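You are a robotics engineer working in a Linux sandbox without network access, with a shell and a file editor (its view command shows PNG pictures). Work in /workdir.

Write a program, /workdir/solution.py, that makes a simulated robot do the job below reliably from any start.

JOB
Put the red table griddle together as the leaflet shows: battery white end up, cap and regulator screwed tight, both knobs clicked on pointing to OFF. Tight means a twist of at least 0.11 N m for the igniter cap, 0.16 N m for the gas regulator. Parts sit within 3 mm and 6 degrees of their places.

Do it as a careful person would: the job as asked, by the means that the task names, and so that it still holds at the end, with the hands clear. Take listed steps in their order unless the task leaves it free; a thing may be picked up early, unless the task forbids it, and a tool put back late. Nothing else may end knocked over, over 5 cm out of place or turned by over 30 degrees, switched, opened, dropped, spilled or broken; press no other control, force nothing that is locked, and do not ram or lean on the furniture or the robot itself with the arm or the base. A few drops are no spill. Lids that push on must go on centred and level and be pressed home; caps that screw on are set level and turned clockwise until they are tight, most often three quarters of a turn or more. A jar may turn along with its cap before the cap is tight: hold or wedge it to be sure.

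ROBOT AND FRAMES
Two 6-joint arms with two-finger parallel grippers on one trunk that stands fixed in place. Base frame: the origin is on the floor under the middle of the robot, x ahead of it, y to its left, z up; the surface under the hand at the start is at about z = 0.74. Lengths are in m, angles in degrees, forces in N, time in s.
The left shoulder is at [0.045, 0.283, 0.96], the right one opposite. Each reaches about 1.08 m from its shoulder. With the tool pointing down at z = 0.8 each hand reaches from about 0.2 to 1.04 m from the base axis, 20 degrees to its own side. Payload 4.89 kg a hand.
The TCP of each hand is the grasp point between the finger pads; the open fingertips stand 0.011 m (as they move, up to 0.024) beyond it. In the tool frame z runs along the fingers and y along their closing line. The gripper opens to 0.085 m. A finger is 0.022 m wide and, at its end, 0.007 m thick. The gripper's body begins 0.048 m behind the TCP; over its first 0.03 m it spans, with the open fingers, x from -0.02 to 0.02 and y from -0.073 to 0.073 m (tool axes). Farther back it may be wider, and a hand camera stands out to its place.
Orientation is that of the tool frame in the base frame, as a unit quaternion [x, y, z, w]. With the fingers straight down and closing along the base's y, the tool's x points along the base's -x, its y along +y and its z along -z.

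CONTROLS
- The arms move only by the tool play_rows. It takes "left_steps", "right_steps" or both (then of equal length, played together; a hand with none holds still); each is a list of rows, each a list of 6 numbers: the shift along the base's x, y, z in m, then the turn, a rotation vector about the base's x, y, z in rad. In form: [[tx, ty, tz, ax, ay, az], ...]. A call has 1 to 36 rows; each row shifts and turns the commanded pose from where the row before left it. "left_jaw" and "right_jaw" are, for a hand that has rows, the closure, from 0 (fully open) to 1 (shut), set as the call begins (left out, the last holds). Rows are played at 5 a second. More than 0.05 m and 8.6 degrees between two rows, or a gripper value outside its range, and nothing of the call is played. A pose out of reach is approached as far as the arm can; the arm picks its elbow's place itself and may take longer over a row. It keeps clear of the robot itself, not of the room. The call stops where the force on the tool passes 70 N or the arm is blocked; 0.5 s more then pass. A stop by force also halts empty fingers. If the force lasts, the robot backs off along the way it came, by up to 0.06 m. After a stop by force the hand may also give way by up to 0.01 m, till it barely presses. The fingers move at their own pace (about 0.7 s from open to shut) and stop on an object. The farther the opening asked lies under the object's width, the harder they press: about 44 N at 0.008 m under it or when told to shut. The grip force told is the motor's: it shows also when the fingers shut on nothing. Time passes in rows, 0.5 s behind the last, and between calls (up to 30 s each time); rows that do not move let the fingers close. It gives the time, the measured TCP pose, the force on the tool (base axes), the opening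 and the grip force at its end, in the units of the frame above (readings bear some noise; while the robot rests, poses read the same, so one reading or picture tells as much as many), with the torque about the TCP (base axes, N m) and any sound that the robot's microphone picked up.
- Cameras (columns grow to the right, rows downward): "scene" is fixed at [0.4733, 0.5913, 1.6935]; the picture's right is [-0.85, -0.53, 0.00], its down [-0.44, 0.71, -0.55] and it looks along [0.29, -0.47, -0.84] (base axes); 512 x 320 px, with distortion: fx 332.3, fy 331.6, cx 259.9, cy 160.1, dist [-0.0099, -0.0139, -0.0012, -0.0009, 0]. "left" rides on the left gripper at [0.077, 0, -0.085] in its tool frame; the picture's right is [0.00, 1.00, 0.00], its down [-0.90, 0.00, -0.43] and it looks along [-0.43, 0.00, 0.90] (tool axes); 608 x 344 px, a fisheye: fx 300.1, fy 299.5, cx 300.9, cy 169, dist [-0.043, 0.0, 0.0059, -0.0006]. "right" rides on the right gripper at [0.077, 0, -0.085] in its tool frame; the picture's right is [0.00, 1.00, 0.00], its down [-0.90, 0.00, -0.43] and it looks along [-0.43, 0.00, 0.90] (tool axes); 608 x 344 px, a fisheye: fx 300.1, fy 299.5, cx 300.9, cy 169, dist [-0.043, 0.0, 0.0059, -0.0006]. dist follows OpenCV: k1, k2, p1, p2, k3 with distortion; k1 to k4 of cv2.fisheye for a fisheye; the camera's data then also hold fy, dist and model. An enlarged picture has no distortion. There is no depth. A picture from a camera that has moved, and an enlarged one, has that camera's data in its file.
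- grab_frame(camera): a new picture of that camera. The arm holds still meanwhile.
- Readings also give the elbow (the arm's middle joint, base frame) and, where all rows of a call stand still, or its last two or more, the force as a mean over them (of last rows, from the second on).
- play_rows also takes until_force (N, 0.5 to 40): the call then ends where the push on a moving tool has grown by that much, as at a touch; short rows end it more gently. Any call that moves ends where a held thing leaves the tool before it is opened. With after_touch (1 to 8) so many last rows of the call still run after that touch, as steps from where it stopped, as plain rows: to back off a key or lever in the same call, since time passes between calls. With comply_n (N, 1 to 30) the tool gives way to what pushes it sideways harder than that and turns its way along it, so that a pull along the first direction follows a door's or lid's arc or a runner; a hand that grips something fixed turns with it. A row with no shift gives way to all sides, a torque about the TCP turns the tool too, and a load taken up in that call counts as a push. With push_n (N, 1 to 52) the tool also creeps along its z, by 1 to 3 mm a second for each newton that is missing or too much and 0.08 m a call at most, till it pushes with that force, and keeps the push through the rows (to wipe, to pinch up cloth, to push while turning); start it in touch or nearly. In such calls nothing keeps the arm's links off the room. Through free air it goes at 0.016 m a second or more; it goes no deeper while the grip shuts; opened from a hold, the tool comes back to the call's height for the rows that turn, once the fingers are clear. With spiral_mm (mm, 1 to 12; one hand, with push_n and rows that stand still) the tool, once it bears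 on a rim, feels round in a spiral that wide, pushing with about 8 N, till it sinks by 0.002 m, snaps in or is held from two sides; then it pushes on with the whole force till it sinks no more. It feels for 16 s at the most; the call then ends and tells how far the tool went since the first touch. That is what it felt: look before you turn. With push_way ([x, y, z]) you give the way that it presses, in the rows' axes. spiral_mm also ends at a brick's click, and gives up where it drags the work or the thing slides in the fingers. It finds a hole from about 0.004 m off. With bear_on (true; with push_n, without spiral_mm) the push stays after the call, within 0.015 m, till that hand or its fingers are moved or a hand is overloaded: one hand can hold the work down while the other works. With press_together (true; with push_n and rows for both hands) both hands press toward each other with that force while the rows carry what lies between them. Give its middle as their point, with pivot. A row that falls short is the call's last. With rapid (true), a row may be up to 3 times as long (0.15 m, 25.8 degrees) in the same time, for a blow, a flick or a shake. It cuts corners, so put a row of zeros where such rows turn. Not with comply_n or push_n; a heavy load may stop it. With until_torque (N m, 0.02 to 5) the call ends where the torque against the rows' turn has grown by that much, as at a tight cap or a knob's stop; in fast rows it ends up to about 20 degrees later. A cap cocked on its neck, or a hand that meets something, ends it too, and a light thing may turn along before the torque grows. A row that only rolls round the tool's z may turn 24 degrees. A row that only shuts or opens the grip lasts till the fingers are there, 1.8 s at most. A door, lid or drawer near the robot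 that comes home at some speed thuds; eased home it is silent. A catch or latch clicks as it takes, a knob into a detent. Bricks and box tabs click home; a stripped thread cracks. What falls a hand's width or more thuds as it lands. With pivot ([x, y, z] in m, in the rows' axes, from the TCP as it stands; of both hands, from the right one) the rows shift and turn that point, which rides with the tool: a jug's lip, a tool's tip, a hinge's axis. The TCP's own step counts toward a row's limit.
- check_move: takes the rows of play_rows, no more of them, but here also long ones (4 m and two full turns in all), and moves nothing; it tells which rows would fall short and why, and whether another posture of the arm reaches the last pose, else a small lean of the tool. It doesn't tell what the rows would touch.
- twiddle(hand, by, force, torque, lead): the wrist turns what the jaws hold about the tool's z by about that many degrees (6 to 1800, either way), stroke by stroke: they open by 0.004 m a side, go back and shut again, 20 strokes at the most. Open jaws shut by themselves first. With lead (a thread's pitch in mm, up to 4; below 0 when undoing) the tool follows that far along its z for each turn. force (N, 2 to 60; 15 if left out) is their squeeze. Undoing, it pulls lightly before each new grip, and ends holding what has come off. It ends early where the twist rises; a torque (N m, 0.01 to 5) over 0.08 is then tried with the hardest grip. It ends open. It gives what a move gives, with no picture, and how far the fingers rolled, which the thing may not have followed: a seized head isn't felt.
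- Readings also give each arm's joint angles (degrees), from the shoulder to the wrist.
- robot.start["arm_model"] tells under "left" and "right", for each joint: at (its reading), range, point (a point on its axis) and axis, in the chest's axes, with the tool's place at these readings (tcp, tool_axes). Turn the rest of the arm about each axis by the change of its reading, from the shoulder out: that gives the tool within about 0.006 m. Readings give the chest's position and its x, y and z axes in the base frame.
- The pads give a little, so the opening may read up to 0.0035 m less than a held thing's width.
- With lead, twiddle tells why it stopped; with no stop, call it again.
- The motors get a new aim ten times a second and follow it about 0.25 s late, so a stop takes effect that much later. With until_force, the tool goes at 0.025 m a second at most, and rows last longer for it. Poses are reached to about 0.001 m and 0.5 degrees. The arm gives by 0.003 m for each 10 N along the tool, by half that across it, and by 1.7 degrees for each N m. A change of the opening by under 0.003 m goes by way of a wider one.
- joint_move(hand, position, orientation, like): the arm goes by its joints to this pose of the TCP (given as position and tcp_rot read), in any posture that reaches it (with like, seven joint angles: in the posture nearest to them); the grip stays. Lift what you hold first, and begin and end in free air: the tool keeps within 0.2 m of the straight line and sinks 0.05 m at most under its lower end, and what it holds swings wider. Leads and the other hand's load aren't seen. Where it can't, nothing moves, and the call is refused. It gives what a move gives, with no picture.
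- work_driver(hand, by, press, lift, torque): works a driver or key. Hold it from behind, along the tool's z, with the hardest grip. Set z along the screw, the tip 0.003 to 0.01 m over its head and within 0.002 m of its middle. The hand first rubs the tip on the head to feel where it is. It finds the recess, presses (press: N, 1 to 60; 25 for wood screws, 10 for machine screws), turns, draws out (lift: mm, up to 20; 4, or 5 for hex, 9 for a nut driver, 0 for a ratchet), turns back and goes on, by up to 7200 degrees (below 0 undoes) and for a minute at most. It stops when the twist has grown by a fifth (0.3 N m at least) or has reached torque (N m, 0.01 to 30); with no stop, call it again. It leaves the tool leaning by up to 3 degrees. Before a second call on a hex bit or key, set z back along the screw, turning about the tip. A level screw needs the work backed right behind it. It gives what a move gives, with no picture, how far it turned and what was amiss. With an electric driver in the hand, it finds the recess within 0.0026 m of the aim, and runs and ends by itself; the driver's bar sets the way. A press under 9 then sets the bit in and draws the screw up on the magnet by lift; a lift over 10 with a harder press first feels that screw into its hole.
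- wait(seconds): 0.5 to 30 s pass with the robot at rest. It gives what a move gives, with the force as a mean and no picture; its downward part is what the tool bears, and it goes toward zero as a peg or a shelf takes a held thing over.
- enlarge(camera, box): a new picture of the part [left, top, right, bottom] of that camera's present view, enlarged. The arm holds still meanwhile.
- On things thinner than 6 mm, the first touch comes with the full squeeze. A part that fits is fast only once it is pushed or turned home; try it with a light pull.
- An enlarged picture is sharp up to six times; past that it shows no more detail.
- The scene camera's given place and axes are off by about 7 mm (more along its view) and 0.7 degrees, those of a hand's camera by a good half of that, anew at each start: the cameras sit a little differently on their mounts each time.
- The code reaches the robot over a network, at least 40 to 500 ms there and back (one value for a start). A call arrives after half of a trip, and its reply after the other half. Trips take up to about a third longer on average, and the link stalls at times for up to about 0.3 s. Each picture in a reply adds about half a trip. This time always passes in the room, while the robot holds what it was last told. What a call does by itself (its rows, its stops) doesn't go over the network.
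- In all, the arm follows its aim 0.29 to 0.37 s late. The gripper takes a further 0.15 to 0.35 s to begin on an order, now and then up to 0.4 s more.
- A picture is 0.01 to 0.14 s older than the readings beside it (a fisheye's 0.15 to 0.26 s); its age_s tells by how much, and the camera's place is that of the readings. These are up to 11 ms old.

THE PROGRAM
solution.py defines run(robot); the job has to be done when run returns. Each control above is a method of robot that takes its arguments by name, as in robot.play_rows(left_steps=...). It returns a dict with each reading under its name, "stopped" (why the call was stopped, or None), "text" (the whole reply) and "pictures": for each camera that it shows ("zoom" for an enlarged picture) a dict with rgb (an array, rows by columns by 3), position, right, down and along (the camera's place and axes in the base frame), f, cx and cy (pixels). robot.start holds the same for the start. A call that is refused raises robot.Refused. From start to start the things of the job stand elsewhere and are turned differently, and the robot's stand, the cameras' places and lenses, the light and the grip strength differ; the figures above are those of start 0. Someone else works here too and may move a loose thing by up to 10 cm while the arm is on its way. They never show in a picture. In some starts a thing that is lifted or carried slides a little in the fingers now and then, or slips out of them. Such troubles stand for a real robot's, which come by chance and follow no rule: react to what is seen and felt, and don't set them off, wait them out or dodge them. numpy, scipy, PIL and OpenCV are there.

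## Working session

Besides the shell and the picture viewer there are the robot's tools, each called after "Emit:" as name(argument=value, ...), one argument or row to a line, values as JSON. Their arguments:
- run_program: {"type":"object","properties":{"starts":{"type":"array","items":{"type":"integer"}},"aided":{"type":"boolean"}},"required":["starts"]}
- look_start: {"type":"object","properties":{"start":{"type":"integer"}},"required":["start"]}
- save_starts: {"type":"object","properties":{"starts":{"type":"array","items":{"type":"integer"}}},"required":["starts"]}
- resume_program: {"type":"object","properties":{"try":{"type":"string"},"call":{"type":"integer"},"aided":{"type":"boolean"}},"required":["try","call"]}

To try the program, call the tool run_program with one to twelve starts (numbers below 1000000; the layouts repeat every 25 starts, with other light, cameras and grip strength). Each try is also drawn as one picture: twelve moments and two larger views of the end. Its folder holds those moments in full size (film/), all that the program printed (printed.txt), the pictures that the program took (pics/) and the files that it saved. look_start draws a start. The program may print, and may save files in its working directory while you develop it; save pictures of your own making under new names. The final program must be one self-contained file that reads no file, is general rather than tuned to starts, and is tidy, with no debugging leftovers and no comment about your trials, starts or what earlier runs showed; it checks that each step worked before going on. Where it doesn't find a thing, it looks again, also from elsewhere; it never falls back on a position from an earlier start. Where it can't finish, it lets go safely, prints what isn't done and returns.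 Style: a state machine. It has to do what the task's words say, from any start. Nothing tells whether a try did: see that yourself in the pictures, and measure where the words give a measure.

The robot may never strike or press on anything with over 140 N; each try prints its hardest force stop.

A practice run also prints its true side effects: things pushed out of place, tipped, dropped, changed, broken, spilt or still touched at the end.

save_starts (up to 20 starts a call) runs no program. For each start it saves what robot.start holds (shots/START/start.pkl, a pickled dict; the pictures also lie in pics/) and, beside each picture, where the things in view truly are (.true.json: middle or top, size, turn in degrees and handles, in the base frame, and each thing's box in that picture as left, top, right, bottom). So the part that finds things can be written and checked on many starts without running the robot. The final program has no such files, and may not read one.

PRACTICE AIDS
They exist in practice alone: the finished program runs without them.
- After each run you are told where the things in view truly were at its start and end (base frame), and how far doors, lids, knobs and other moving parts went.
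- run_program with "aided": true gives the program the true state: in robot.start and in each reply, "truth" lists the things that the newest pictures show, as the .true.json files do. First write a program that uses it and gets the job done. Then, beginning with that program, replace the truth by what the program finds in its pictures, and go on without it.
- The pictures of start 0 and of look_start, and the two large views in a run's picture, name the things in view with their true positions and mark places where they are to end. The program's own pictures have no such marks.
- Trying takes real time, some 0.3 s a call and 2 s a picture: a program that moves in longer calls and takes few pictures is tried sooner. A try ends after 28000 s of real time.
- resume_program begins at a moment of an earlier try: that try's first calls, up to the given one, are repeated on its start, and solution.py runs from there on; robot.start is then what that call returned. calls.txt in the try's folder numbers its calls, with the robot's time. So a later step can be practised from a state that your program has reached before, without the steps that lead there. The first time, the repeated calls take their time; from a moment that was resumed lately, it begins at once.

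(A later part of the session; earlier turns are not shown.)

```bash
cd /workdir/dev; cat src/a_geometry.py src/b_shapes.py
```

```text
import copy
import enum
import itertools
from dataclasses import dataclass
from functools import cached_property, lru_cache

import cv2
import numpy as np
from scipy.spatial.transform import Rotation

inv = np.linalg.inv
norm = np.linalg.norm


# ---------------------------------------------------------------- poses
# A pose is a 4 x 4 matrix. Lengths are in mm and angles in degrees throughout.

def motion(v):
    """The pose for a shift v[:3] and a rotation vector v[3:]."""
    pose = np.eye(4)
    pose[:3, :3] = cv2.Rodrigues(np.radians(np.array(v[3:], float)))[0]
    pose[:3, 3] = v[:3]
    return pose


def shift(x=0, y=0, z=0):
    return motion([x, y, z, 0, 0, 0])


def turn(x=0, y=0, z=0):
    return motion([0, 0, 0, x, y, z])


def rotvec(pose):
    return np.degrees(cv2.Rodrigues(np.ascontiguousarray(pose[:3, :3]))[0].ravel())


def moved(pose, points):
    return np.asarray(points, float) @ pose[:3, :3].T + pose[:3, 3]


def about(point, v):
    """The motion v taken about a point."""
    return shift(*point) @ motion(v) @ shift(*-np.asarray(point, float))


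def unit(v):
    return v / (norm(v, axis=-1, keepdims=True) + 1e-12)


def angle(a, b):
    return float(np.degrees(np.arccos(np.clip(unit(a) @ unit(b), -1, 1))))


def grid(*axes):
    return np.array(list(itertools.product(*axes)), float)


def steps(reach, step):
    return np.arange(-reach, reach + step / 2, step)


def depth_in(polygon, points):
    """How far the points lie inside a convex polygon, seen from above."""
    inward = unit(np.roll(polygon, -1, 0) - polygon)[:, ::-1] * [-1, 1]
    return (points[:, :2] @ inward.T - (polygon * inward).sum(1)).min(1)


# ---------------------------------------------------------------- solids

TABLE, GREY, RED, ORANGE, BRASS, WOOD, BLUE, DARK, SHINY = range(9)


class Solid:
    """A convex solid between two polygons, maybe with a bore that is open at the top."""

    def __init__(self, low, high, colour, smooth=False, creases=(True, True), bore=None):
        self.low, self.high, self.colour = low, high, colour
        self.smooth, self.creases, self.bore = smooth, creases, bore
        around = np.roll(low, -1, 0) - low
        self.sides = unit(np.cross(around, high - low))
        self.up = unit(np.cross(around[0], around[1]))
        self.normals = np.vstack([self.sides, -self.up, self.up])
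        self.levels = (self.normals * np.vstack([low, low[0], high[0]])).sum(1)
        corners = np.vstack([low, high])
        self.centre = corners.mean(0)
        self.radius = norm(corners - self.centre, axis=1).max()

    def placed(self, pose):
        return Solid(moved(pose, self.low), moved(pose, self.high), self.colour, self.smooth, self.creases,
                     self.bore and self.bore.placed(pose))

    def edges(self, inside=False):
        """Each edge as its ends, the normals of its two faces, and whether it is a crease."""
        sides = -self.sides if inside else self.sides
        for i, side in enumerate(sides):
            yield self.low[i - 1], self.low[i], sides[i - 1], self.up if inside else -self.up, self.creases[0]
            yield self.high[i - 1], self.high[i], sides[i - 1], self.up, self.creases[1]
            yield self.low[i], self.high[i], sides[i - 1], side, not self.smooth
        if self.bore:
            yield from self.bore.edges(True)

    def span(self, eye, rays, margin, faces=None):
        rate = rays @ self.normals[:faces].T + 1e-12
        reach = (self.levels[:faces] - margin - self.normals[:faces] @ eye) / rate
        return np.where(rate < 0, reach, 0).max(1), np.where(rate > 0, reach, np.inf).min(1)

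    def hit(self, eye, rays, margin):
        """How far each ray goes till it meets the solid, shrunk by margin."""
        enter, leave = self.span(eye, rays, margin)
        if self.bore:
            first, last = self.bore.span(eye, rays, -margin, -1)
            enter = np.where((first <= enter) & (enter <= last), last, enter)
        return np.where(enter < leave, enter, np.inf)

    def distance(self, points):
        gap = (points @ self.normals.T - self.levels).max(1)
        if self.bore:
            gap = np.maximum(gap, -(points @ self.bore.normals[:-1].T - self.bore.levels[:-1]).max(1))
        return gap


def box(x, y, z, colour=GREY, **more):
    (x0, x1), (y0, y1) = sorted(x), sorted(y)
    return Solid(*(np.array([[x0, y0, h], [x1, y0, h], [x1, y1, h], [x0, y1, h]], float) for h in z), colour, **more)


def tub(core, radius, z, colour=GREY, **more):
    """A tapering box with round corners; core holds the half sizes between the corners' centres."""
    a = np.radians([quarter + part for quarter in range(0, 360, 90) for part in (0, 30, 60, 90)])
    centres = np.repeat([[1, 1], [-1, 1], [-1, -1], [1, -1]], 4, 0) * core
    rings = [np.c_[centres + r * np.c_[np.cos(a), np.sin(a)], np.full(16, h)] for r, h in zip(radius, z)]
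    return Solid(*rings, colour, smooth=True, **more)


def rod(at, radius, z, colour=GREY, facets=32, frame=np.eye(4), **more):
    """A cylinder, or with two radii a cone, along the z of frame."""
    a = np.linspace(0, 2 * np.pi, facets, endpoint=False)
    rings = [moved(frame, np.c_[at[0] + r * np.cos(a), at[1] + r * np.sin(a), np.full(facets, h)])
             for r, h in zip(np.broadcast_to(radius, 2), z)]
    return Solid(*rings, colour, smooth=facets > 8, **more)


class Shape:
    """Solids that move as one, with points along their edges."""

    def __init__(self, solids, spacing=2.0, edges=()):
        self.solids, self.colours, rows = solids, [solid.colour for solid in solids], []
        for a, b, left, right, crease in itertools.chain(edges, *(solid.edges() for solid in solids)):
            count = int(np.ceil(norm(b - a) / spacing))
            along = (np.arange(count)[:, None] + 0.5) / count
            rows.append(np.c_[a + along * (b - a), np.tile(np.r_[unit(b - a), left, right, crease], (count, 1))])
        self.points, self.tangents, self.left, self.right, crease = np.split(np.vstack(rows), [3, 6, 9, 12], 1)
        self.crease = crease[:, 0] > 0
        self.centre = (self.points.min(0) + self.points.max(0)) / 2
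        self.radius = norm(self.points - self.centre, axis=1).max()
        self.hull = self.points[np.unique(np.round(self.points / 3), axis=0, return_index=True)[1]]

    def cast(self, pose, eye, rays, margin=0.0):
        """The length and the colour of each ray's first hit."""
        eye, rays = moved(inv(pose), eye), rays @ pose[:3, :3]
        depth, colour = np.full(len(rays), np.inf), np.full(len(rays), TABLE)
        for solid in self.solids:
            to = solid.centre - eye
            near = np.flatnonzero(to @ to - (rays @ to) ** 2 < (solid.radius + 3) ** 2)
            if len(near):
                hit = solid.hit(eye, rays[near], margin)
                closer = hit < depth[near]
                depth[near[closer]], colour[near[closer]] = hit[closer], solid.colour
        return depth, colour

    def outline(self, pose, eye):
        """The edge points that can be seen from the eye, as indices."""
        to = moved(inv(pose), eye) - self.points
        left, right = (to * self.left).sum(1) > 0, (to * self.right).sum(1) > 0
        index = np.flatnonzero((left != right) | (left & self.crease))
        rays = moved(pose, self.points[index]) - eye
        return index[self.cast(pose, eye, unit(rays), 0.2)[0] > norm(rays, axis=1)]

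    def distance(self, pose, points, within=30.0):
        """The gap between each point and the shape, as far as it is under within."""
        points, gaps = moved(inv(pose), points), np.full(len(points), float(within))
        close = np.flatnonzero(norm(points - self.centre, axis=1) < self.radius + within)
        for solid in self.solids:
            near = close[norm(points[close] - solid.centre, axis=1) < solid.radius + within]
            if len(near):
                gaps[near] = np.minimum(gaps[near], solid.distance(points[near]))
        return gaps


def clearance(a, pose_a, b, pose_b, within=30.0):
    if norm(moved(pose_a, a.centre) - moved(pose_b, b.centre)) > a.radius + b.radius + within:
        return within
    return min(b.distance(pose_b, moved(pose_a, a.hull), within).min(),
               a.distance(pose_a, moved(pose_b, b.hull), within).min())


# ---------------------------------------------------------------- the things
# Each frame lies at the middle of the thing's foot. The body's x points to its back, its y to its left.

def body_shape():
    solids = [
        box((-90, 90), (-139.9, 139.9), (12, 69.6), RED, bore=box((-87, 87), (-137, 137), (15, 69.6))),
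        box((-87, 87), (-137, 137), (14, 16.3)),
        box((-169.4, -90), (-139.9, 139.9), (12, 46), RED),
        box((90, 101), (-59.6, 129.6), (30, 55.3), RED, bore=box((93.5, 97.9), (-55.7, 125.7), (34, 55.3))),
        box((90, 145.7), (-132.4, -71.8), (22, 37.6), bore=box((93, 141.7), (-128.4, -75.8), (25, 37.6))),
        rod((-133, 110), 9.9, (46, 58), DARK, bore=rod((-133, 110), 7.4, (46, 58))),
        rod((-133, -110), 11.4, (46, 49.8), BRASS, facets=6),
        rod((-133, -110), 4.85, (49.8, 61), BRASS, facets=16)]
    for side in (1, -1):
        solids += [
            box((-64.6, 64.6), (139.9 * side, 151 * side), (30, 55.3), RED,
                bore=box((-60.7, 60.7), (143.5 * side, 147.9 * side), (34, 55.3))),
            rod((-133, 43 * side), 19.3, (46, 48)),
            rod((-133, 43 * side), 2.7, (48, 59.3), BRASS, facets=12)]
        for end, pin in ((-1, (4, 2.6)), (1, (2.2, 1.3))):
            post = (72 * end, 122 * side)
            solids += [
                rod(post, 9.1, (16, 82), bore=rod(post, 4.8, (66, 82))),
                box((60.8 * end, 83 * end), (46 * side, 74 * side), (16, 33.7)),
                rod((72 * end, 60 * side), pin, (33.7, 42.8), facets=12)]
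    return Shape(solids, 3)


def guard_shape(length):
    return Shape([box((-1.5, 1.5), (-length / 2, length / 2), (0, 52), SHINY)])


def plate_shape():
    solids = [
        box((-90, 90), (-138, 138), (12, 17), DARK, creases=(True, False)),
        box((-90, -87), (-138, 138), (12, 23), DARK),
        box((87, 90), (-87, 138), (12, 38), DARK),
        box((87, 90), (-138, -117), (12, 38), DARK),
        box((89, 112), (-117, -87), (14, 17))]
    for side in (1, -1):
        solids.append(box((-90, 90), (135 * side, 138 * side), (12, 38), DARK))
        solids += [rod((72 * end, 122 * side), 4, (0, 12), DARK, facets=12) for end in (1, -1)]
    return Shape(solids, 3)


ALONG_X = shift(z=9) @ turn(y=90)
BURNER_SHAPE = Shape([
    rod((0, 0), 9, (-36, 62), frame=ALONG_X),
    rod((0, 0), 9, (-62, -36), BRASS, frame=ALONG_X),
    box((-83, -61), (-12, 12), (0, 3), bore=rod((-72, 0), 5, (0, 3))),
    box((61, 83), (-12, 12), (0, 3), bore=rod((72, 0), 3.5, (0, 3)))])
BATTERY_SHAPE = Shape([rod((0, 0), 7, (0, 35.5), BLUE), rod((0, 0), 7, (35.5, 48.5)), rod((0, 0), 2.6, (48.5, 50))])
HOLDER_SHAPE = Shape([box((-22, 22), (-22, 22), (0, 20), WOOD, bore=rod((0, 0), 8.4, (6, 20)))])
CAP_SHAPE = Shape([
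    rod((0, 0), 14, (0, 19.1), ORANGE, creases=(True, False)),
    rod((0, 0), (13.7, 13.2), (18.7, 20), ORANGE, creases=(False, False))])
REGULATOR_SHAPE = Shape([
    rod((0, 0), 11.5, (0, 17), BRASS),
    rod((0, 0), 18, (17, 35.3), creases=(True, False)),
    rod((0, 0), (17.6, 6), (35, 39.4), creases=(False, False)),
    rod((0, 0), 6, (39, 50), creases=(False, True))])
KNOB_SHAPE = Shape([
    rod((0, 0), 17.8, (0, 14), DARK, creases=(True, False)),
    rod((0, 0), (17.5, 15), (13.7, 20), DARK, creases=(False, True)),
    box((1, 15.5), (-2, 2), (19.5, 20.5), ORANGE)])
CUP_SHAPE = Shape([tub((16, 19), (5.3, 7), (0.8, 39.7), SHINY, bore=tub((16, 19), (3, 4.7), (2.6, 39.7)))])
BLOCK_SHAPE = Shape([box((-55, 55), (-100, 100), (0, 20), WOOD)], 3)


# ---------------------------------------------------------------- the hand

CAMERA = shift(77, 0, -85) @ turn(y=-25.5) @ turn(z=90)


def fingertip(opening):
    """How far the fingertips stand beyond the TCP."""
    return 24 - 57.15 + np.sqrt(57.15 ** 2 - (opening / 2 - 5.6) ** 2) + opening / 200


def pads_shape(opening):
    """The sharp edges of the two pads, as the hand's camera sees them."""
    end, facing, edges = fingertip(opening) - 3.87, np.array([1.0, 0, -1]), []
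    top, low = end - 34, end - 3.5
    for side in (1, -1):
        face, inner, outer = (side * (opening / 2 + y) for y in (0.02, 1.53, 6.65))
        for a, b in (((11, inner, top), (11, inner, low)), ((11, outer, top), (11, outer, low)),
                     ((11, inner, top), (11, outer, top)), ((11, face, end), (11, outer, end)),
                     ((-10.8, face, top), (-10.8, face, low)), ((10, face, top), (-10, face, top)),
                     ((-10.8, face, top), (-10.8, face + 3.5 * side, top))):
            edges.append((np.array(a), np.array(b), facing, facing, True))
    return Shape([], 0.5, edges)


@lru_cache(maxsize=32)
def hand_shape(opening, whole=True):
    """The hand with its camera, or only the fingers."""
    tip, half, solids = fingertip(opening), opening / 2, []
    for side in (1, -1):
        elbow = 61 + half / 6
        rings = [box((-19.5, 19.5), (side * inner, side * outer), (z, z)).low for inner, outer, z in (
            (7, elbow, tip - 92), (half + 2, half + 32, tip - 49), (half + 2, half + 14, tip - 38))]
        solids += [
            box((-11, 11), (side * half, side * (half + 7)), (tip - 38, tip)),
            box((-8, 8), (side * (half + 7), side * (half + 13)), (tip - 38, tip - 8)),
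            Solid(rings[0], rings[1], DARK), Solid(rings[1], rings[2], DARK)]
    if whole:
        solids += [rod((0, 0), 42, (-200, -64), facets=8), box((30, 100), (-22, 22), (-125, -78))]
    return Shape(solids, 4)
```

```bash
cd /workdir/dev; cat src/c_vision.py
```

```text
# ---------------------------------------------------------------- pictures

TABLE_TOP = 740.2
# How far a pose may be off in each direction, for a thing that slides on the table and for one that has fallen.
RESTING, TUMBLED = np.array([3, 3, 0.4, 0.1, 0.1, 6]), np.array([3, 3, 3, 6, 6, 6])
# Red over green and blue over green, as logarithms against the table's, for each colour but DARK.
HUES = np.float32([[0, 0], [0.12, 0.17], [0.9, 0.07], [0.62, -0.6], [0.36, -0.8], [0.3, -0.15], [-0.35, 0.58]])
# How well the colour seen (column) speaks for the colour due (row).
ALIKE = np.array([
    [1.0, 0.0, 0.0, 0.0, 0.0, 0.0, 0.0, 0.0],
    [0.0, 1.0, 0.0, 0.0, 0.0, 0.2, 0.0, 0.5],
    [0.0, 0.0, 1.0, 0.0, 0.0, 0.0, 0.0, 0.0],
    [0.0, 0.0, 0.4, 1.0, 0.3, 0.7, 0.0, 0.0],
    [0.0, 0.0, 0.0, 0.6, 1.0, 0.5, 0.0, 0.0],
    [0.0, 0.0, 0.0, 0.0, 0.0, 1.0, 0.0, 0.0],
    [0.0, 0.0, 0.0, 0.0, 0.0, 0.0, 1.0, 0.0],
    [0.0, 0.3, 0.0, 0.0, 0.0, 0.0, 0.0, 1.0],
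    [0.3, 1.0, 0.3, 0.0, 0.0, 0.6, 0.0, 0.9]])


SCATTER = np.arange(1, 5001)[:, None] * 1.2207440846 ** -np.arange(1, 4) % 1


@lru_cache(maxsize=8192)
def sketch(shape, x, y, z, scale):
    """Points on a shape, round it, on its edges and a little along these, as seen from one side; with their colours."""
    eye, band = shape.centre + unit(np.array([x, y, z])) * np.exp(scale / 2.5), 4 + shape.radius / 12
    count, home = 240 if shape.radius > 100 else 80, np.eye(4)
    low, high = shape.points.min(0) - band, shape.points.max(0) + band
    rays = unit(low + (high - low) * SCATTER[:14 * count] - eye)
    depth, colour = shape.cast(home, eye, rays)
    depth = np.where(np.isfinite(depth), depth, shape.cast(home, eye, rays, -band)[0] + band)
    weight, edges = np.bincount(colour)[colour] ** -0.6 * np.isfinite(depth), shape.outline(home, eye)
    shares = (np.arange(count) + 0.5) / count
    picks = np.concatenate([np.searchsorted(total, shares * total[-1]) for total in
                            (np.cumsum(weight * (colour != TABLE)), np.cumsum(weight * (colour == TABLE)))])
    edges = edges[(shares * len(edges)).astype(int)] if len(edges) else np.zeros(count, int)
    points = np.vstack([eye + rays[picks] * np.minimum(depth[picks, None], 999),
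                        shape.points[edges], shape.points[edges] + shape.tangents[edges]])
    return np.float32(points).reshape(4, count, 3), colour[picks[:count]]


class View:
    """A picture from a hand's camera. mount is that camera's pose on the tool, tint the table's hue in it."""

    def __init__(self, picture, mount, tint=None):
        given = np.eye(4)
        u, _, vt = np.linalg.svd(np.c_[picture['right'], picture['down'], picture['along']])
        given[:3, :3], given[:3, 3] = u @ vt, np.array(picture['position']) * 1000
        self.tool = given @ inv(CAMERA)
        self.camera = self.tool @ mount
        self.eye = self.camera[:3, 3]
        self.focal, self.middle = float(picture['f']), np.float32([picture['cx'], picture['cy']])
        self.hiders = []
        self.rgb = cv2.GaussianBlur(picture['rgb'].astype(np.float32), (0, 0), 0.6)
        self.size = np.array(self.rgb.shape[1::-1])
        self.contrast = np.sqrt(self.rgb + 4) @ np.float32([[6, 22, 11], [6, -22, 11], [6, 0, -22]])
        self.tint, self.labels = self.colours(tint)
        self.to_edge = self.edge_distances()

    def colours(self, tint):
        """The table's hue, found here if not given, and each pixel's colour."""
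        logs = np.log(self.rgb + 8)
        hue, light = logs[..., ::2] - logs[..., 1:2], logs.mean(2)
        if tint is None:
            green = -hue.sum(2)
            low, high = np.percentile(green, [86, 94])
            tint = np.median(hue[(green >= low) & (green <= high)], 0)
        labels = (((hue - tint)[..., None, :] - HUES) ** 2).sum(3).argmin(2)
        table = np.r_[light[labels == TABLE], light[labels == RED] + 0.5, light.mean()]
        labels[(labels == GREY) & (light < np.median(table) - 0.55)] = DARK
        return tint, np.uint8(labels)

    def edge_distances(self):
        """For each of eight directions, how far each pixel is from an edge that runs that way."""
        smooth = cv2.GaussianBlur(self.contrast, (0, 0), 1.3)
        slope = cv2.Sobel(smooth, -1, 1, 0) + 1j * cv2.Sobel(smooth, -1, 0, 1)
        slope = np.sqrt((slope ** 2).sum(2)) * 10
        edges = cv2.Canny(np.int16(slope.real), np.int16(slope.imag), 90, 150, L2gradient=True) > 0
        return np.dstack([cv2.distanceTransform(np.uint8(~edges | (np.abs(np.cos(np.angle(slope) - way)) > 0.36)),
                                                cv2.DIST_L2, 3) for way in np.arange(8) * np.pi / 8])

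    def among(self, hiders):
        """The same view with more known shapes in it, each as (shape, pose, margin)."""
        view = copy.copy(self)
        view.hiders = self.hiders + hiders
        vars(view).pop('backdrop', None)
        return view

    def project(self, points):
        return self.pixels(moved(inv(self.camera), points))

    def pixels(self, local):
        return self.middle + self.focal * local[..., :2] / np.maximum(local[..., 2:], 1)

    def rays(self, pixels):
        return unit(np.c_[(pixels - self.middle) / self.focal, np.ones(len(pixels))]) @ self.camera[:3, :3].T

    def cast(self, rays):
        """How far the sight is free of known shapes along each ray, and the colour that is due there."""
        free, due = np.full(len(rays), np.inf), np.full(len(rays), TABLE)
        for shape, pose, margin in self.hiders:
            depth, colour = shape.cast(pose, self.eye, rays, -margin)
            due = np.where(depth + 2 * margin < free, colour, due)
            free = np.minimum(free, depth + 2 * margin)
        return free, due

    @cached_property
    def backdrop(self):
        """Two pictures: how far the sight is free, and how little the known shapes explain the colour seen."""
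        columns, rows = (np.arange(2, size, 4) for size in self.size)
        free, due = (cv2.resize(np.float32(cast).reshape(len(columns), len(rows)).T, tuple(self.size),
                                interpolation=cv2.INTER_NEAREST) for cast in self.cast(self.rays(grid(columns, rows))))
        return np.pad(free[1:-1, 1:-1], 1), np.float32(1 - ALIKE[due.astype(int), self.labels])

    def sees(self, points):
        pixels, rays = self.project(points), points - self.eye
        return ((pixels > 4) & (pixels < self.size - 5)).all(1) & (self.cast(unit(rays))[0] > norm(rays, axis=1))

    @staticmethod
    def sample(image, pixels):
        lots = np.array_split(np.clip(pixels, -10, 2000).astype(np.float32), len(pixels) // 30000 + 1)
        return np.concatenate([cv2.remap(image, lot, None, cv2.INTER_LINEAR, borderMode=cv2.BORDER_REPLICATE)
                               for lot in lots])

    def ground(self, wanted):
        """Where the rays of some of the wanted pixels meet a known shape or the table's plane."""
        rows, columns = np.nonzero(wanted[::4, ::4])
        rays = self.rays(4.0 * np.c_[columns, rows])
        depth = np.minimum(self.backdrop[0][4 * rows, 4 * columns], (TABLE_TOP - self.eye[2]) / rays[:, 2])
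        points = self.eye + rays * depth[:, None]
        return points[(rays[:, 2] < -0.45) & (points[:, 2] < TABLE_TOP + 100)]

    def table_points(self):
        return self.ground(cv2.erode(np.uint8((self.labels == TABLE) & (self.backdrop[0] == np.inf)), np.ones((9, 9))))

    def odd_points(self, shape):
        """Places that show a colour of the shape where no known shape explains it."""
        odd = (ALIKE[shape.colours].max(0) > 0.8)[self.labels] & (self.backdrop[1] > 0.45)
        return self.ground(cv2.erode(np.uint8(odd), np.ones((5, 5))))

    def tally(self, shape, poses, slack):
        """For each pose, the shares that agree and that are seen: of the shape's colours, its ground and its edges."""
        poses = np.float32(inv(self.camera) @ poses)
        eyes = -(poses[:, None, :3, 3] @ poses[:, :3, :3])[:, 0] - shape.centre
        sides = np.round(np.c_[5 * unit(eyes), 2.5 * np.log(np.maximum(norm(eyes, axis=1), shape.radius + 50))])
        _, first, side = np.unique(sides @ [1, 16, 256, 4096], return_index=True, return_inverse=True)
        points, colours = (np.array(lot)[side] for lot in zip(*(sketch(shape, *key) for key in sides[first])))
        points = points @ poses[:, None, :3, :3].swapaxes(2, 3) + poses[:, None, None, :3, 3]
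        pixels, depth = self.pixels(points), np.sqrt(np.einsum('...i,...i', points[:, :3], points[:, :3]))
        at = np.clip(pixels[:, :3] + 0.5, 0, self.size - 1).astype(np.int32) @ np.int32([1, self.size[0]])
        (free, odd), labels = self.backdrop, self.labels.take(at[:, :2])
        along = pixels[:, 3] - pixels[:, 2]
        way = np.round(np.arctan2(along[..., 1], along[..., 0]) * 8 / np.pi).astype(np.int32) % 8
        miss = self.to_edge.take(8 * at[:, 2] + way) / (1.5 + slack * self.focal / depth[:, 2])
        blame = 0.5 + 0.4 * (ALIKE[shape.colours].max(0) == 1)
        agreed = np.stack([ALIKE[colours, labels[:, 0]] * (0.8 + 0.2 * odd.take(at[:, 0])),
                           1 - blame[labels[:, 1]] * odd.take(at[:, 1]), 1 / (1 + miss ** 2)], 1)
        seen = free.take(at) > depth - 3 - slack
        return np.array([(agreed * seen).mean(2), seen.mean(2)])

    def edge_points(self, shape, pose):
        """The shape's edge points in view: their places, their pixels and the edges' normals there."""
        index = shape.outline(pose, self.eye)
        points, tangents = moved(pose, shape.points[index]), shape.tangents[index] @ pose[:3, :3].T
        pixels = self.project(points)
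        keep = np.flatnonzero(self.sees(points) & (np.abs((unit(points - self.eye) * tangents).sum(1)) < 0.96))
        keep = keep[np.unique(np.round(pixels[keep] / 3) @ [1, 1000], return_index=True)[1]]
        along = unit(self.project(points[keep] + 0.1 * tangents[keep]) - pixels[keep])
        return points[keep], pixels[keep], along[:, ::-1] * [1, -1]

    def edge_profiles(self, pixels, normals, reach):
        """The strength of an edge at each half pixel along the normals, up to reach either way."""
        line = pixels[:, None] + steps(reach + 3, 0.5)[:, None] * normals[:, None]
        beside = 1.3 * (normals[:, ::-1] * [1, -1])[:, None]
        profile = sum(self.sample(self.contrast, line + k * beside) for k in (-1, 0, 1)) / 3
        slope = cv2.filter2D(profile, -1, np.float32([[-0.06, -0.22, -0.38, 0, 0.38, 0.22, 0.06]]))
        return norm(slope, axis=2)[:, 6:-6]

    def nearest_edges(self, pixels, normals, reach):
        """The offset and the strength of the edge that best fits each point."""
        strength, offsets = self.edge_profiles(pixels, normals, reach + 0.5), steps(reach, 0.5)
        before, here, after = strength[:, :-2], strength[:, 1:-1], strength[:, 2:]
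        merit = ((here >= before) & (here > after)) * np.sqrt(here) * np.exp(-(offsets / reach) ** 2)
        best = np.arange(len(pixels)), merit.argmax(1)
        curve = np.minimum(before[best] - 2 * here[best] + after[best], -1e-6)
        between = np.clip(0.25 * (before[best] - after[best]) / curve, -0.5, 0.5)
        return offsets[best[1]] + between, here[best] * (merit[best] > 0)


def fit(shape, pose, views, spread, frame=None, reaches=(8, 5, 3, 2, 2)):
    """Draws a pose onto the edges in the views; gives it with the share of edge points that then lie on an edge.

    spread tells how far the pose may be off, as a motion in frame (by default at the shape's middle).
    """
    frame = shift(*moved(pose, shape.centre)) if frame is None else frame
    prior, spread, support = pose, np.array(spread, float), 0.0
    nudges = [frame @ motion(0.01 * axis) @ inv(frame) for axis in np.eye(6)]
    for reach in reaches:
        rows = [np.zeros((0, 8))]
        for view in views:
            points, pixels, normals = view.edge_points(shape, pose)
            if len(points):
                nudged = view.project(np.array([moved(nudge, points) for nudge in nudges]))
                rows.append(np.c_[((nudged - pixels) * normals).sum(2).T / 0.01,
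                                  np.transpose(view.nearest_edges(pixels, normals, reach))])
        rows = np.vstack(rows)
        if len(rows) < 8:
            return pose, 0.0
        rates, misses, weights = rows[:, :6], rows[:, 6], np.clip(rows[:, 7] / 8 - 0.2, 0, 1)
        off = inv(frame) @ pose @ inv(prior) @ frame
        step = np.zeros(6)
        for scale in reach * np.array([1, 0.6, 0.4, 0.3, 0.3]):
            trust = weights / (1 + ((misses - rates @ step) / scale) ** 2) ** 2 / (4 * reach)
            step = np.linalg.solve(rates.T @ (rates * trust[:, None]) + np.diag(spread ** -2),
                                   rates.T @ (trust * misses) - np.r_[off[:3, 3], rotvec(off)] / spread ** 2)
        pose = frame @ motion(step) @ inv(frame) @ pose
        support = float(np.mean((np.abs(misses - rates @ step) < 1.5) & (weights > 0.1)))
    return pose, support


def shares(shape, poses, views, slack):
    """The tallies of all views together: what agrees, of what is seen. Too little seen counts against a pose."""
    agreed, seen = np.concatenate([sum(view.tally(shape, lot, slack) for view in views)
                                   for lot in np.array_split(poses, len(poses) // 1000 + 1)], 1)
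    return agreed / np.maximum(seen, (0.5 if shape.radius < 60 else 0.25) * (1 + 0.4 * len(views)))


def merits(shape, poses, views, slack):
    return (shares(shape, poses, views, slack) ** [0.5, 0.25, 0.5]).prod(1)


def jiggled(shape, poses, size, free, axes, random):
    """The poses, each moved at random by about size, in the directions that are free about the axes."""
    arms = np.sqrt(((shape.hull - shape.centre) ** 2 @ (1 - np.eye(3))).max(0))
    moves = random.normal(0, size, (len(poses), 2, 3)) * (random.random((len(poses), 2, 3)) < 0.6)
    moves[:, 1] = (poses[:, :3, :3] @ (1.3 * moves[:, 1] / arms)[..., None])[..., 0]
    moves = (moves @ axes * free.reshape(2, 3)) @ axes.T
    middles = poses[:, :3, :3] @ shape.centre + poses[:, :3, 3] + moves[:, 0]
    return centred(shape, Rotation.from_rotvec(moves[:, 1]).as_matrix() @ poses[:, :3, :3], middles)


def centred(shape, turns, middles):
    poses = np.tile(np.eye(4), (len(turns), 1, 1))
    poses[:, :3, :3], poses[:, :3, 3] = turns, middles - turns @ shape.centre
    return poses


def distinct(shape, poses, worth, count, apart):
    """The best poses that differ from each other."""
    marks = (poses[:, :3, :3] @ np.c_[shape.centre, shape.centre[:, None] + np.diag(np.ptp(shape.hull, axis=0)) / 2]
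             + poses[:, :3, 3:]).reshape(len(poses), -1)
    order, kept = np.argsort(-worth)[:3000], []
    while len(order) and len(kept) < count:
        kept.append(order[0])
        order = order[norm(marks[order] - marks[order[0]], axis=1) > 2 * apart]
    return poses[kept]


def search(shape, seeds, views, spread, size, count, axes=np.eye(3), allowed=lambda pose: True):
    """Lets the best count of the seed poses climb to what the views show; gives the best one's merit and pose.

    The poses move in steps of about size at first, in those directions about the axes in which spread is wide.
    """
    random, poses, finds = np.random.default_rng(len(seeds)), np.array(seeds), [(0.0, seeds[0])]
    worth = merits(shape, poses, views, size / 2)
    for step, count in zip(np.geomspace(size, 0.7, 9), np.geomspace(count, 3, 9).round()):
        poses = distinct(shape, poses, worth, count, step)
        for _ in range(3 if spread.min() >= 1 else 1):
            tried = jiggled(shape, np.repeat(poses, 40, 0), step, spread >= 1, axes, random)
            tried[::40] = poses
            worth = merits(shape, tried, views, step / 2).reshape(-1, 40)
            poses, worth = tried[worth.argmax(1) + 40 * np.arange(len(poses))], worth.max(1)
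    for pose in poses:
        frame = shift(*moved(pose, shape.centre))
        frame[:3, :3] = axes
        pose, support = fit(shape, pose, views, spread, frame, (5, 3, 2, 2))
        colours, ground, _ = shares(shape, pose[None], views, 0)[0]
        finds.append((np.sqrt(colours * np.sqrt(ground) * support) * allowed(pose), pose))
    return max(finds, key=lambda find: find[0])


def pointer_turn(view, pose):
    """How far a knob's pointer is turned from where the knob's pose has it; None if it is not seen."""
    points = grid(steps(14, 0.25), steps(14, 0.25), [20.5])
    points = points[(norm(points[:, :2], axis=1) < 13.5) & view.sees(moved(pose, points))]
    if len(points) < 4000:
        return None
    warmth = view.sample(view.contrast, view.project(moved(pose, points))[:, None])[:, 0, 2]
    low, high = np.percentile(warmth, [50, 97])
    mark = points[warmth > (low + high) / 2, :2]
    sizes, axes = np.linalg.eigh(np.cov(mark.T))
    way = axes[:, 1] * np.sign(axes[:, 1] @ mark.mean(0))
    return float(np.degrees(np.arctan2(way[1], way[0]))) if 5 * sizes[0] < sizes[1] < 25 else None


def camera_mount(picture, opening):
    """The camera's pose on the tool, from the pads' light side faces; None if they are not made out."""
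    view, pads = View(picture, CAMERA), pads_shape(opening)
    tip, marks = fingertip(opening), []
    for side in (1, -1):
        marks += [(11, side * (opening / 2 + y), tip - z, sign) for z in range(12, 36, 4)
                  for y, sign in ((0.6, -1), (2.5, 1), (5.7, 1), (7.6, -1))]
        marks += [(11, side * (opening / 2 + y), tip - z, sign) for y in (2.5, 3.5, 4.5, 5.5)
                  for z, sign in ((39.2, -1), (36.5, 1))]
    marks = np.array(marks)
    offsets = grid(steps(15, 0.75), steps(15, 0.75), steps(18, 1.5)) @ view.camera[:3, :3].T
    light = view.sample(cv2.GaussianBlur(view.contrast.sum(2), (0, 0), 1.5),
                        view.project(moved(view.tool, marks[:, :3]) + offsets[:, None]))
    pose = shift(*offsets[(light @ marks[:, 3]).argmax()]) @ view.tool
    pose, support = fit(pads, pose, [view], [10, 10, 10, 1, 1, 1], reaches=(4, 4, 3, 2, 2))
    return inv(pose) @ view.camera if support > 0.7 else None
```

```bash
cd /workdir/dev; cat src/d_hand.py src/e_things.py
```

```text
# ---------------------------------------------------------------- the arms

DOWN = turn(y=180)
WIDE_BOX, NEAR_BOX = [131, 2, 471, 342], [186, 110, 416, 340]
STILL = [0.0] * 6


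class Trouble(Exception):
    """A step did not work."""


def heading(tool):
    """The turn of the closing line about the upright."""
    return float(np.degrees(np.arctan2(-tool[0, 1], tool[1, 1])))


def raised(pose, height):
    return shift(z=height) @ pose


def between(start, end, share):
    """A pose on the way; the heading never passes the wrist's end stop."""
    first, last = (turn(z=-heading(pose)) @ pose for pose in (start, end))
    pose = (turn(z=heading(start) + share * (heading(end) - heading(start)))
            @ turn(*share * rotvec(last @ inv(first))) @ first)
    pose[:3, 3] = start[:3, 3] + share * (end[:3, 3] - start[:3, 3])
    return pose


def rows_between(start, end, step):
    swing = abs(heading(end) - heading(start)) + angle(start[:3, 2], end[:3, 2])
    count = int(max(norm(end[:3, 3] - start[:3, 3]) / step, swing / min(7.5, 0.3 * step))) + 1
    poses = [between(start, end, share) for share in np.linspace(0, 1, count + 1)]
    return [np.r_[(b - a)[:3, 3] / 1000, np.radians(rotvec(b @ inv(a)))].tolist() for a, b in zip(poses, poses[1:])]


class Hand:
    """One arm with its gripper and camera. Its pose is the reading, corrected by the last picture's place."""

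    def __init__(self, robot, side):
        self.robot, self.side = robot, side
        self.sign = 1 if side == 'left' else -1
        axes = np.array(robot.start['chest axes']).T
        self.shoulder = 1000 * (axes @ robot.start['arm_model'][side]['point'][0] + robot.start['chest position'])
        self.mount, self.tint, self.bias, self.holding = CAMERA, None, np.eye(4), False
        self.read(robot.start)
        self.home = shift(620, 400 * self.sign, TABLE_TOP + 300) @ DOWN

    def read(self, reply):
        self.reading = np.eye(4)
        self.reading[:3, :3] = Rotation.from_quat(reply[self.side + '_tcp_rot']).as_matrix()
        self.reading[:3, 3] = 1000 * np.array(reply[self.side + '_position'])
        self.opening = 1000 * reply[self.side + '_gripper_width']
        self.force = np.array(reply[self.side + '_wrist_force'])
        self.stopped, self.text = reply['stopped'] or '', reply['text']

    @property
    def pose(self):
        return self.bias @ self.reading

    def slack(self, tool):
        """How far the arm is from stretching out or from the wrist's end stop at this pose; below 0 is out of reach."""
        wrist = tool[:3, 3] - 242 * tool[:3, 2] - self.shoulder
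        if norm(wrist[:2]) < 330:
            return -1.0
        pan = np.arctan2(wrist[1], wrist[0]) + self.sign * np.arcsin(133.7 / norm(wrist[:2]))
        ahead, across = np.array([np.cos(pan), np.sin(pan), 0]), np.array([-np.sin(pan), np.cos(pan), 0])
        wrist = wrist - 100 * unit(np.cross(tool[:3, 2], across))
        roll = max(abs(heading(tool) - np.degrees(pan)), abs(heading(tool)))
        return min(808 - np.hypot(wrist @ ahead, wrist[2]), 2 * (160 - roll))

    def gaze(self, point, yaw):
        """The pose from which the camera looks at a point, leaning outward no more than the reach needs; or None."""
        tool = shift(*point) @ turn(z=yaw) @ DOWN @ shift(-45, 0, -160)
        outward = np.cross(unit((point - self.shoulder) * [1, 1, 0]), [0, 0, 1])
        leaning = (about(point, np.r_[0, 0, 0, lean * outward]) @ tool for lean in range(0, 31, 5))
        return next((pose for pose in leaning if self.slack(pose) > 0), None)

    def play(self, rows, opening=None, **options):
        if opening is not None:
            options[self.side + '_jaw'] = float(np.clip(1 - opening / 85, 0, 1))
        for part in np.array_split(rows, (len(rows) + 35) // 36):
            self.read(self.robot.play_rows(**{self.side + '_steps': part.tolist()}, **options))
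            if self.stopped:
                break

    def move(self, *poses, step=45.0, **options):
        """Goes through the poses, halting at each; tells whether it got to the end."""
        rows = []
        for start, end in zip((self.pose,) + poses, poses):
            rows += [STILL] * bool(rows) + rows_between(start, end, step)
        self.play(rows, **options)
        return not self.stopped

    def go(self, *poses, **options):
        if not self.move(*poses, **options) and norm((self.pose - poses[-1])[:3, 3]) > 3:
            raise Trouble(f'the {self.side} hand was stopped: {self.stopped}')

    def settle(self, pose, within):
        """Makes up for the arm's scatter."""
        for _ in range(4):
            if norm((self.pose - pose)[:2, 3]) < within and abs(self.pose[2, 3] - pose[2, 3]) < 1.5:
                break
            self.go(pose)

    def set_jaws(self, opening):
        self.play([STILL], opening)

    def picture(self, box):
        return self.robot.enlarge(camera=self.side, box=box)['pictures']['zoom']

    def look(self, box=None):
        picture = self.picture(box) if box else self.robot.grab_frame(camera=self.side)['pictures'][self.side]
        view = View(picture, self.mount, self.tint)
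        self.tint, self.bias = view.tint, view.tool @ inv(self.reading)
        return view.among([(hand_shape(self.opening, False), view.tool, 0.7)])


# ---------------------------------------------------------------- the parts and their places

ROUND = tuple(range(-180, 180, 15))


@dataclass(frozen=True, eq=False)
class Kind:
    name: str
    shape: Shape
    yaws: tuple = (0,)          # the turns to try in a search
    grips: tuple = ()           # the middles of the holds
    depth: float = 8.0          # how far the fingertips go past such a middle
    width: float = 3.0
    grip_yaws: tuple = (0,)     # of the closing line, from the thing's y
    rolls: tuple = (0,)         # how far the closing line may slope
    same: tuple = (0,)          # the turns that leave the thing as it is
    lean: float = 45.0          # how far the hand may lean about the closing line
    entry: float = 0.0          # how far over its seat the part may first touch
    rest: float = 0.0           # how far over its seat it is let go
    click: float = 0.0          # the push that clicks it on, in N
    lead: float = 0.0           # the pitch of its thread
    twist: float = 0.0          # the twist that it is tightened with, in N m

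    def grasps(self, lean):
        """The tool's poses in the thing's frame, each with a cost, the plain ones first."""
        tilts = [tilt for tilt in (0, -8, 8, -15, 15, -23, 23, -32, 32, -45, 45) if abs(tilt) <= min(lean, self.lean)]
        grasps = [(abs(tilt) / 8 + abs(roll) / 4 + rank / 3,
                   shift(*grip) @ turn(z=yaw) @ DOWN @ turn(x=roll) @ turn(y=tilt)
                   @ shift(z=self.depth - 0.12 * abs(tilt) - 0.28 * abs(roll) - fingertip(self.width)))
                  for (rank, grip), yaw, roll, tilt
                  in itertools.product(enumerate(self.grips), self.grip_yaws, self.rolls, tilts)]
        return sorted(grasps, key=lambda grasp: grasp[0])


BODY = Kind('body', body_shape(), steps(24, 8), [(-88.5, 0, 62)], grip_yaws=(90, -90), lean=0)
BLOCK = Kind('guard block', BLOCK_SHAPE, steps(40, 8))
HOLDER = Kind('battery holder', HOLDER_SHAPE, steps(37.5, 15))
BURNER = Kind('burner tube', BURNER_SHAPE, steps(176, 8), [(0, 0, 9), (-25, 0, 9)], 6.8, 18, (0, 180),
              rolls=(0, -5, 5, -10, 10), entry=9.5)
BATTERY = Kind('battery', BATTERY_SHAPE, grips=[(0, 0, 41)], depth=9, width=14, same=ROUND, entry=42, rest=13)
CAP = Kind('igniter cap', CAP_SHAPE, grips=[(0, 0, 12)], width=28, same=ROUND, entry=18, rest=4.5, lead=2, twist=0.22)
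REGULATOR = Kind('gas regulator', REGULATOR_SHAPE, grips=[(0, 0, 28)], width=36, same=ROUND,
                 entry=12, rest=7, lead=1.5, twist=0.3)
KNOB = Kind('knob', KNOB_SHAPE, steps(170, 20), [(0, 0, 10)], 6.5, 36, ROUND, entry=12, click=25)
LONG_GUARD, SHORT_GUARD = (
    Kind(name, guard_shape(length), steps(86, 8), [(0, 0, 46)], 6.5, grip_yaws=(90,), same=(0, 180), lean=15, entry=22)
    for name, length in (('long guard', 180), ('short guard', 120)))
CUP = Kind('drip cup', CUP_SHAPE, steps(82.5, 15), [(0, -24.6, 34), (6, -24.6, 34)], same=(0, 180), entry=13)
PLATE = Kind('cooking plate', plate_shape(), steps(40, 8), [(88.5, 0, 29)], grip_yaws=(90, -90), lean=15, entry=12)


class Thing:
    """A thing on the table, or one that rides on a base: a holder, the body or a hand."""

    def __init__(self, kind, seat=None, base=None, local=None):
        self.kind, self.shape, self.seat = kind, kind.shape, seat
        self.base, self.local = base, local
        self.home, self.done, self.failures = None, False, 0

    @property
    def pose(self):
        if self.base is None:
            return self.local
        return None if self.base.pose is None else self.base.pose @ self.local

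    def put(self, pose, base=None):
        self.base, self.local = base, pose if base is None else inv(base.pose) @ pose

    def points(self):
        return moved(self.pose, self.shape.hull)


def leaflet(holder, block):
    """The parts in the leaflet's order, each with its seat on the body."""
    return [
        Thing(BURNER, shift(0, 60, 33.7)),
        Thing(BURNER, shift(0, -60, 33.7)),
        Thing(BATTERY, shift(-133, 110, 16), holder, shift(z=6)),
        Thing(CAP, shift(-133, 110, 48)),
        Thing(REGULATOR, shift(-133, -110, 50)),
        Thing(KNOB, shift(-133, 43, 48)),
        Thing(KNOB, shift(-133, -43, 48)),
        Thing(LONG_GUARD, shift(95.7, 35, 34), block, shift(40, 0, 6)),
        Thing(SHORT_GUARD, shift(0, -145.7, 34) @ turn(z=90), block, shift(0, 0, 6)),
        Thing(SHORT_GUARD, shift(0, 145.7, 34) @ turn(z=90), block, shift(-40, 0, 6)),
        Thing(CUP, shift(117.5, -102.1, 25)),
        Thing(PLATE, shift(z=70))]


class World:
    """Where the things are, as far as the pictures have shown."""

    def __init__(self):
        self.body, self.block, self.holder = Thing(BODY), Thing(BLOCK), Thing(HOLDER)
        self.parts = leaflet(self.holder, self.block)
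        self.things = [self.body, self.block, self.holder] + self.parts
        self.table = np.zeros((0, 2), np.float32)

    def riders(self, base):
        return [thing for thing in self.parts if thing.base is base]

    def known(self, *but):
        return [thing for thing in self.things if thing.pose is not None and thing not in but]

    def loose(self):
        """What lies on the table by itself, the things that are easiest to tell first."""
        order = [BODY, PLATE, BLOCK, HOLDER, CAP, BURNER, KNOB, REGULATOR, CUP]
        return sorted((thing for thing in self.things if thing.base is None),
                      key=lambda thing: (order + [thing.kind]).index(thing.kind))

    def sight(self, view, *but):
        return view.among([(thing.shape, thing.pose, 1.0) for thing in self.known(*but)])

    def add_table(self, view):
        self.table = cv2.convexHull(np.vstack([self.table, np.float32(view.table_points()[:, :2])]))[:, 0]

    def search(self, thing, view, pose, reach, yaws):
        """Looks for a thing together with what rides on it."""
        riders = self.riders(thing)
        shape = thing.shape if not riders else Shape(
            thing.shape.solids + [solid.placed(rider.local) for rider in riders for solid in rider.shape.solids], 3)
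        return search(shape, pose, self.sight(view, thing, *riders), reach, yaws, self.table)

    def confirm(self, thing, view):
        """Looks for a thing right where it is thought to be."""
        step = min(15, 250 / thing.shape.radius)
        yaws = [0] if thing.kind.same is ROUND else steps(3 * step, step)
        if thing.kind is CUP:
            yaws = np.r_[yaws, yaws + 90]
        return self.search(thing, view, thing.pose, 4 * max(3.0, thing.shape.radius / 14), yaws)

    def hunt(self, thing, view):
        """Looks for a thing all over the view."""
        middle = view.eye + view.camera[:3, 2] * (TABLE_TOP - view.eye[2]) / view.camera[2, 2]
        return self.search(thing, view, shift(*middle), view.eye[2] - TABLE_TOP, thing.kind.yaws)

    def place(self, thing, pose):
        """Takes a find. Where something else has moved a thing, its home goes with it."""
        if thing.home is None:
            thing.home = pose
        elif thing.pose is not None and norm((pose - thing.pose)[:3, 3]) > 15:
            thing.home = pose @ inv(thing.pose) @ thing.home
        thing.put(pose)

    def gap(self, shape, pose, *but, within=8.0):
        """The least gap from a shape to the things."""
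        return min((clearance(shape, pose, thing.shape, thing.pose, within) for thing in self.known(*but)), default=within)

    def top_along(self, start, end, radius, *but):
        """The height of the highest thing within radius of a level path."""
        points = np.vstack([np.zeros((0, 3))] + [thing.points() for thing in self.known(*but)])
        way, to = (end - start)[:2], points[:, :2] - start[:2]
        off = norm(to - np.clip(to @ way / (way @ way + 1e-9), 0, 1)[:, None] * way, axis=1)
        return points[off < radius, 2].max(initial=TABLE_TOP)

    def free_spots(self, part):
        """Upright poses on the table that have room all round, the nearest to both arms first."""
        spots = grid(np.arange(660, 860, 20), np.arange(-340, 560, 20), [TABLE_TOP])
        spots = spots[depth_in(self.table, spots) > part.shape.radius + 25]
        poses = (shift(*spot) @ turn(z=heading(self.body.pose))
                 for spot in spots[np.argsort(norm(spots[:, :2] - [660, 0], axis=1))])
        return list(itertools.islice((pose for pose in poses if self.gap(part.shape, pose, part, within=30) >= 30), 4))


# ---------------------------------------------------------------- choosing a hold

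CARRY_HEIGHT = TABLE_TOP + 100


@dataclass
class Plan:
    hand: Hand
    grasp: np.ndarray   # the tool in the part's frame
    start: np.ndarray   # the part where it lies
    goal: np.ndarray    # the part where it is to go
    spare: float        # how much wider than the part the jaws are as they come down


def reaches(hand, part_pose, grasp, lift=True):
    tool = part_pose @ grasp
    top = raised(tool, CARRY_HEIGHT - part_pose[2, 3] if lift else 50)
    return tool[2, 2] < -0.65 and abs(tool[2, 1]) < 0.25 and min(hand.slack(tool), hand.slack(top)) > 0


def best_end(world, part, hand, grasp, poses, spares, lift):
    """Of the poses that are all the same to a part, the best for this hold, as (cost, pose, spare)."""
    best = np.inf, None, 0
    options = [(abs(heading(pose @ grasp) + 15 * hand.sign) / 60, pose)
               for pose in poses if reaches(hand, pose, grasp, lift)]
    for awkward, pose in sorted(options, key=lambda option: option[0]):
        for spare in spares:
            cost = awkward + (spares[0] - spare) / 8
            if cost < best[0]:
                shape, tool = hand_shape(part.kind.width + spare), pose @ grasp
                gap = world.gap(shape, tool, part)
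                if gap > 0.8 and moved(tool, shape.hull)[:, 2].min() > TABLE_TOP + 0.8:
                    cost += max(0, 5 - gap) / 2
                    best = min(best, (cost, pose, spare), key=lambda option: option[0])
    return best


def plan_move(world, hands, part, goals, lean=45, lift=True):
    """The best way to take a part to one of the goals, or None."""
    kind, best = part.kind, (np.inf, None)
    starts, goals = ([pose @ turn(z=yaw) for pose in poses for yaw in kind.same] for poses in ([part.pose], goals))
    for (cost, grasp), hand in itertools.product(kind.grasps(lean), hands):
        cost += 2 * (hand.sign * (part.pose[1, 3] - 40) < 0)
        if cost < best[0] and any(reaches(hand, goal, grasp, lift) for goal in goals):
            first, start, spare = best_end(world, part, hand, grasp, starts, (20, 14, 9, 6), lift)
            if cost + first < best[0]:
                last, goal, _ = best_end(world, part, hand, grasp, goals, (9,), lift)
                if cost + first + last < best[0]:
                    best = cost + first + last, Plan(hand, grasp, start, goal, spare)
    return best[1]
```

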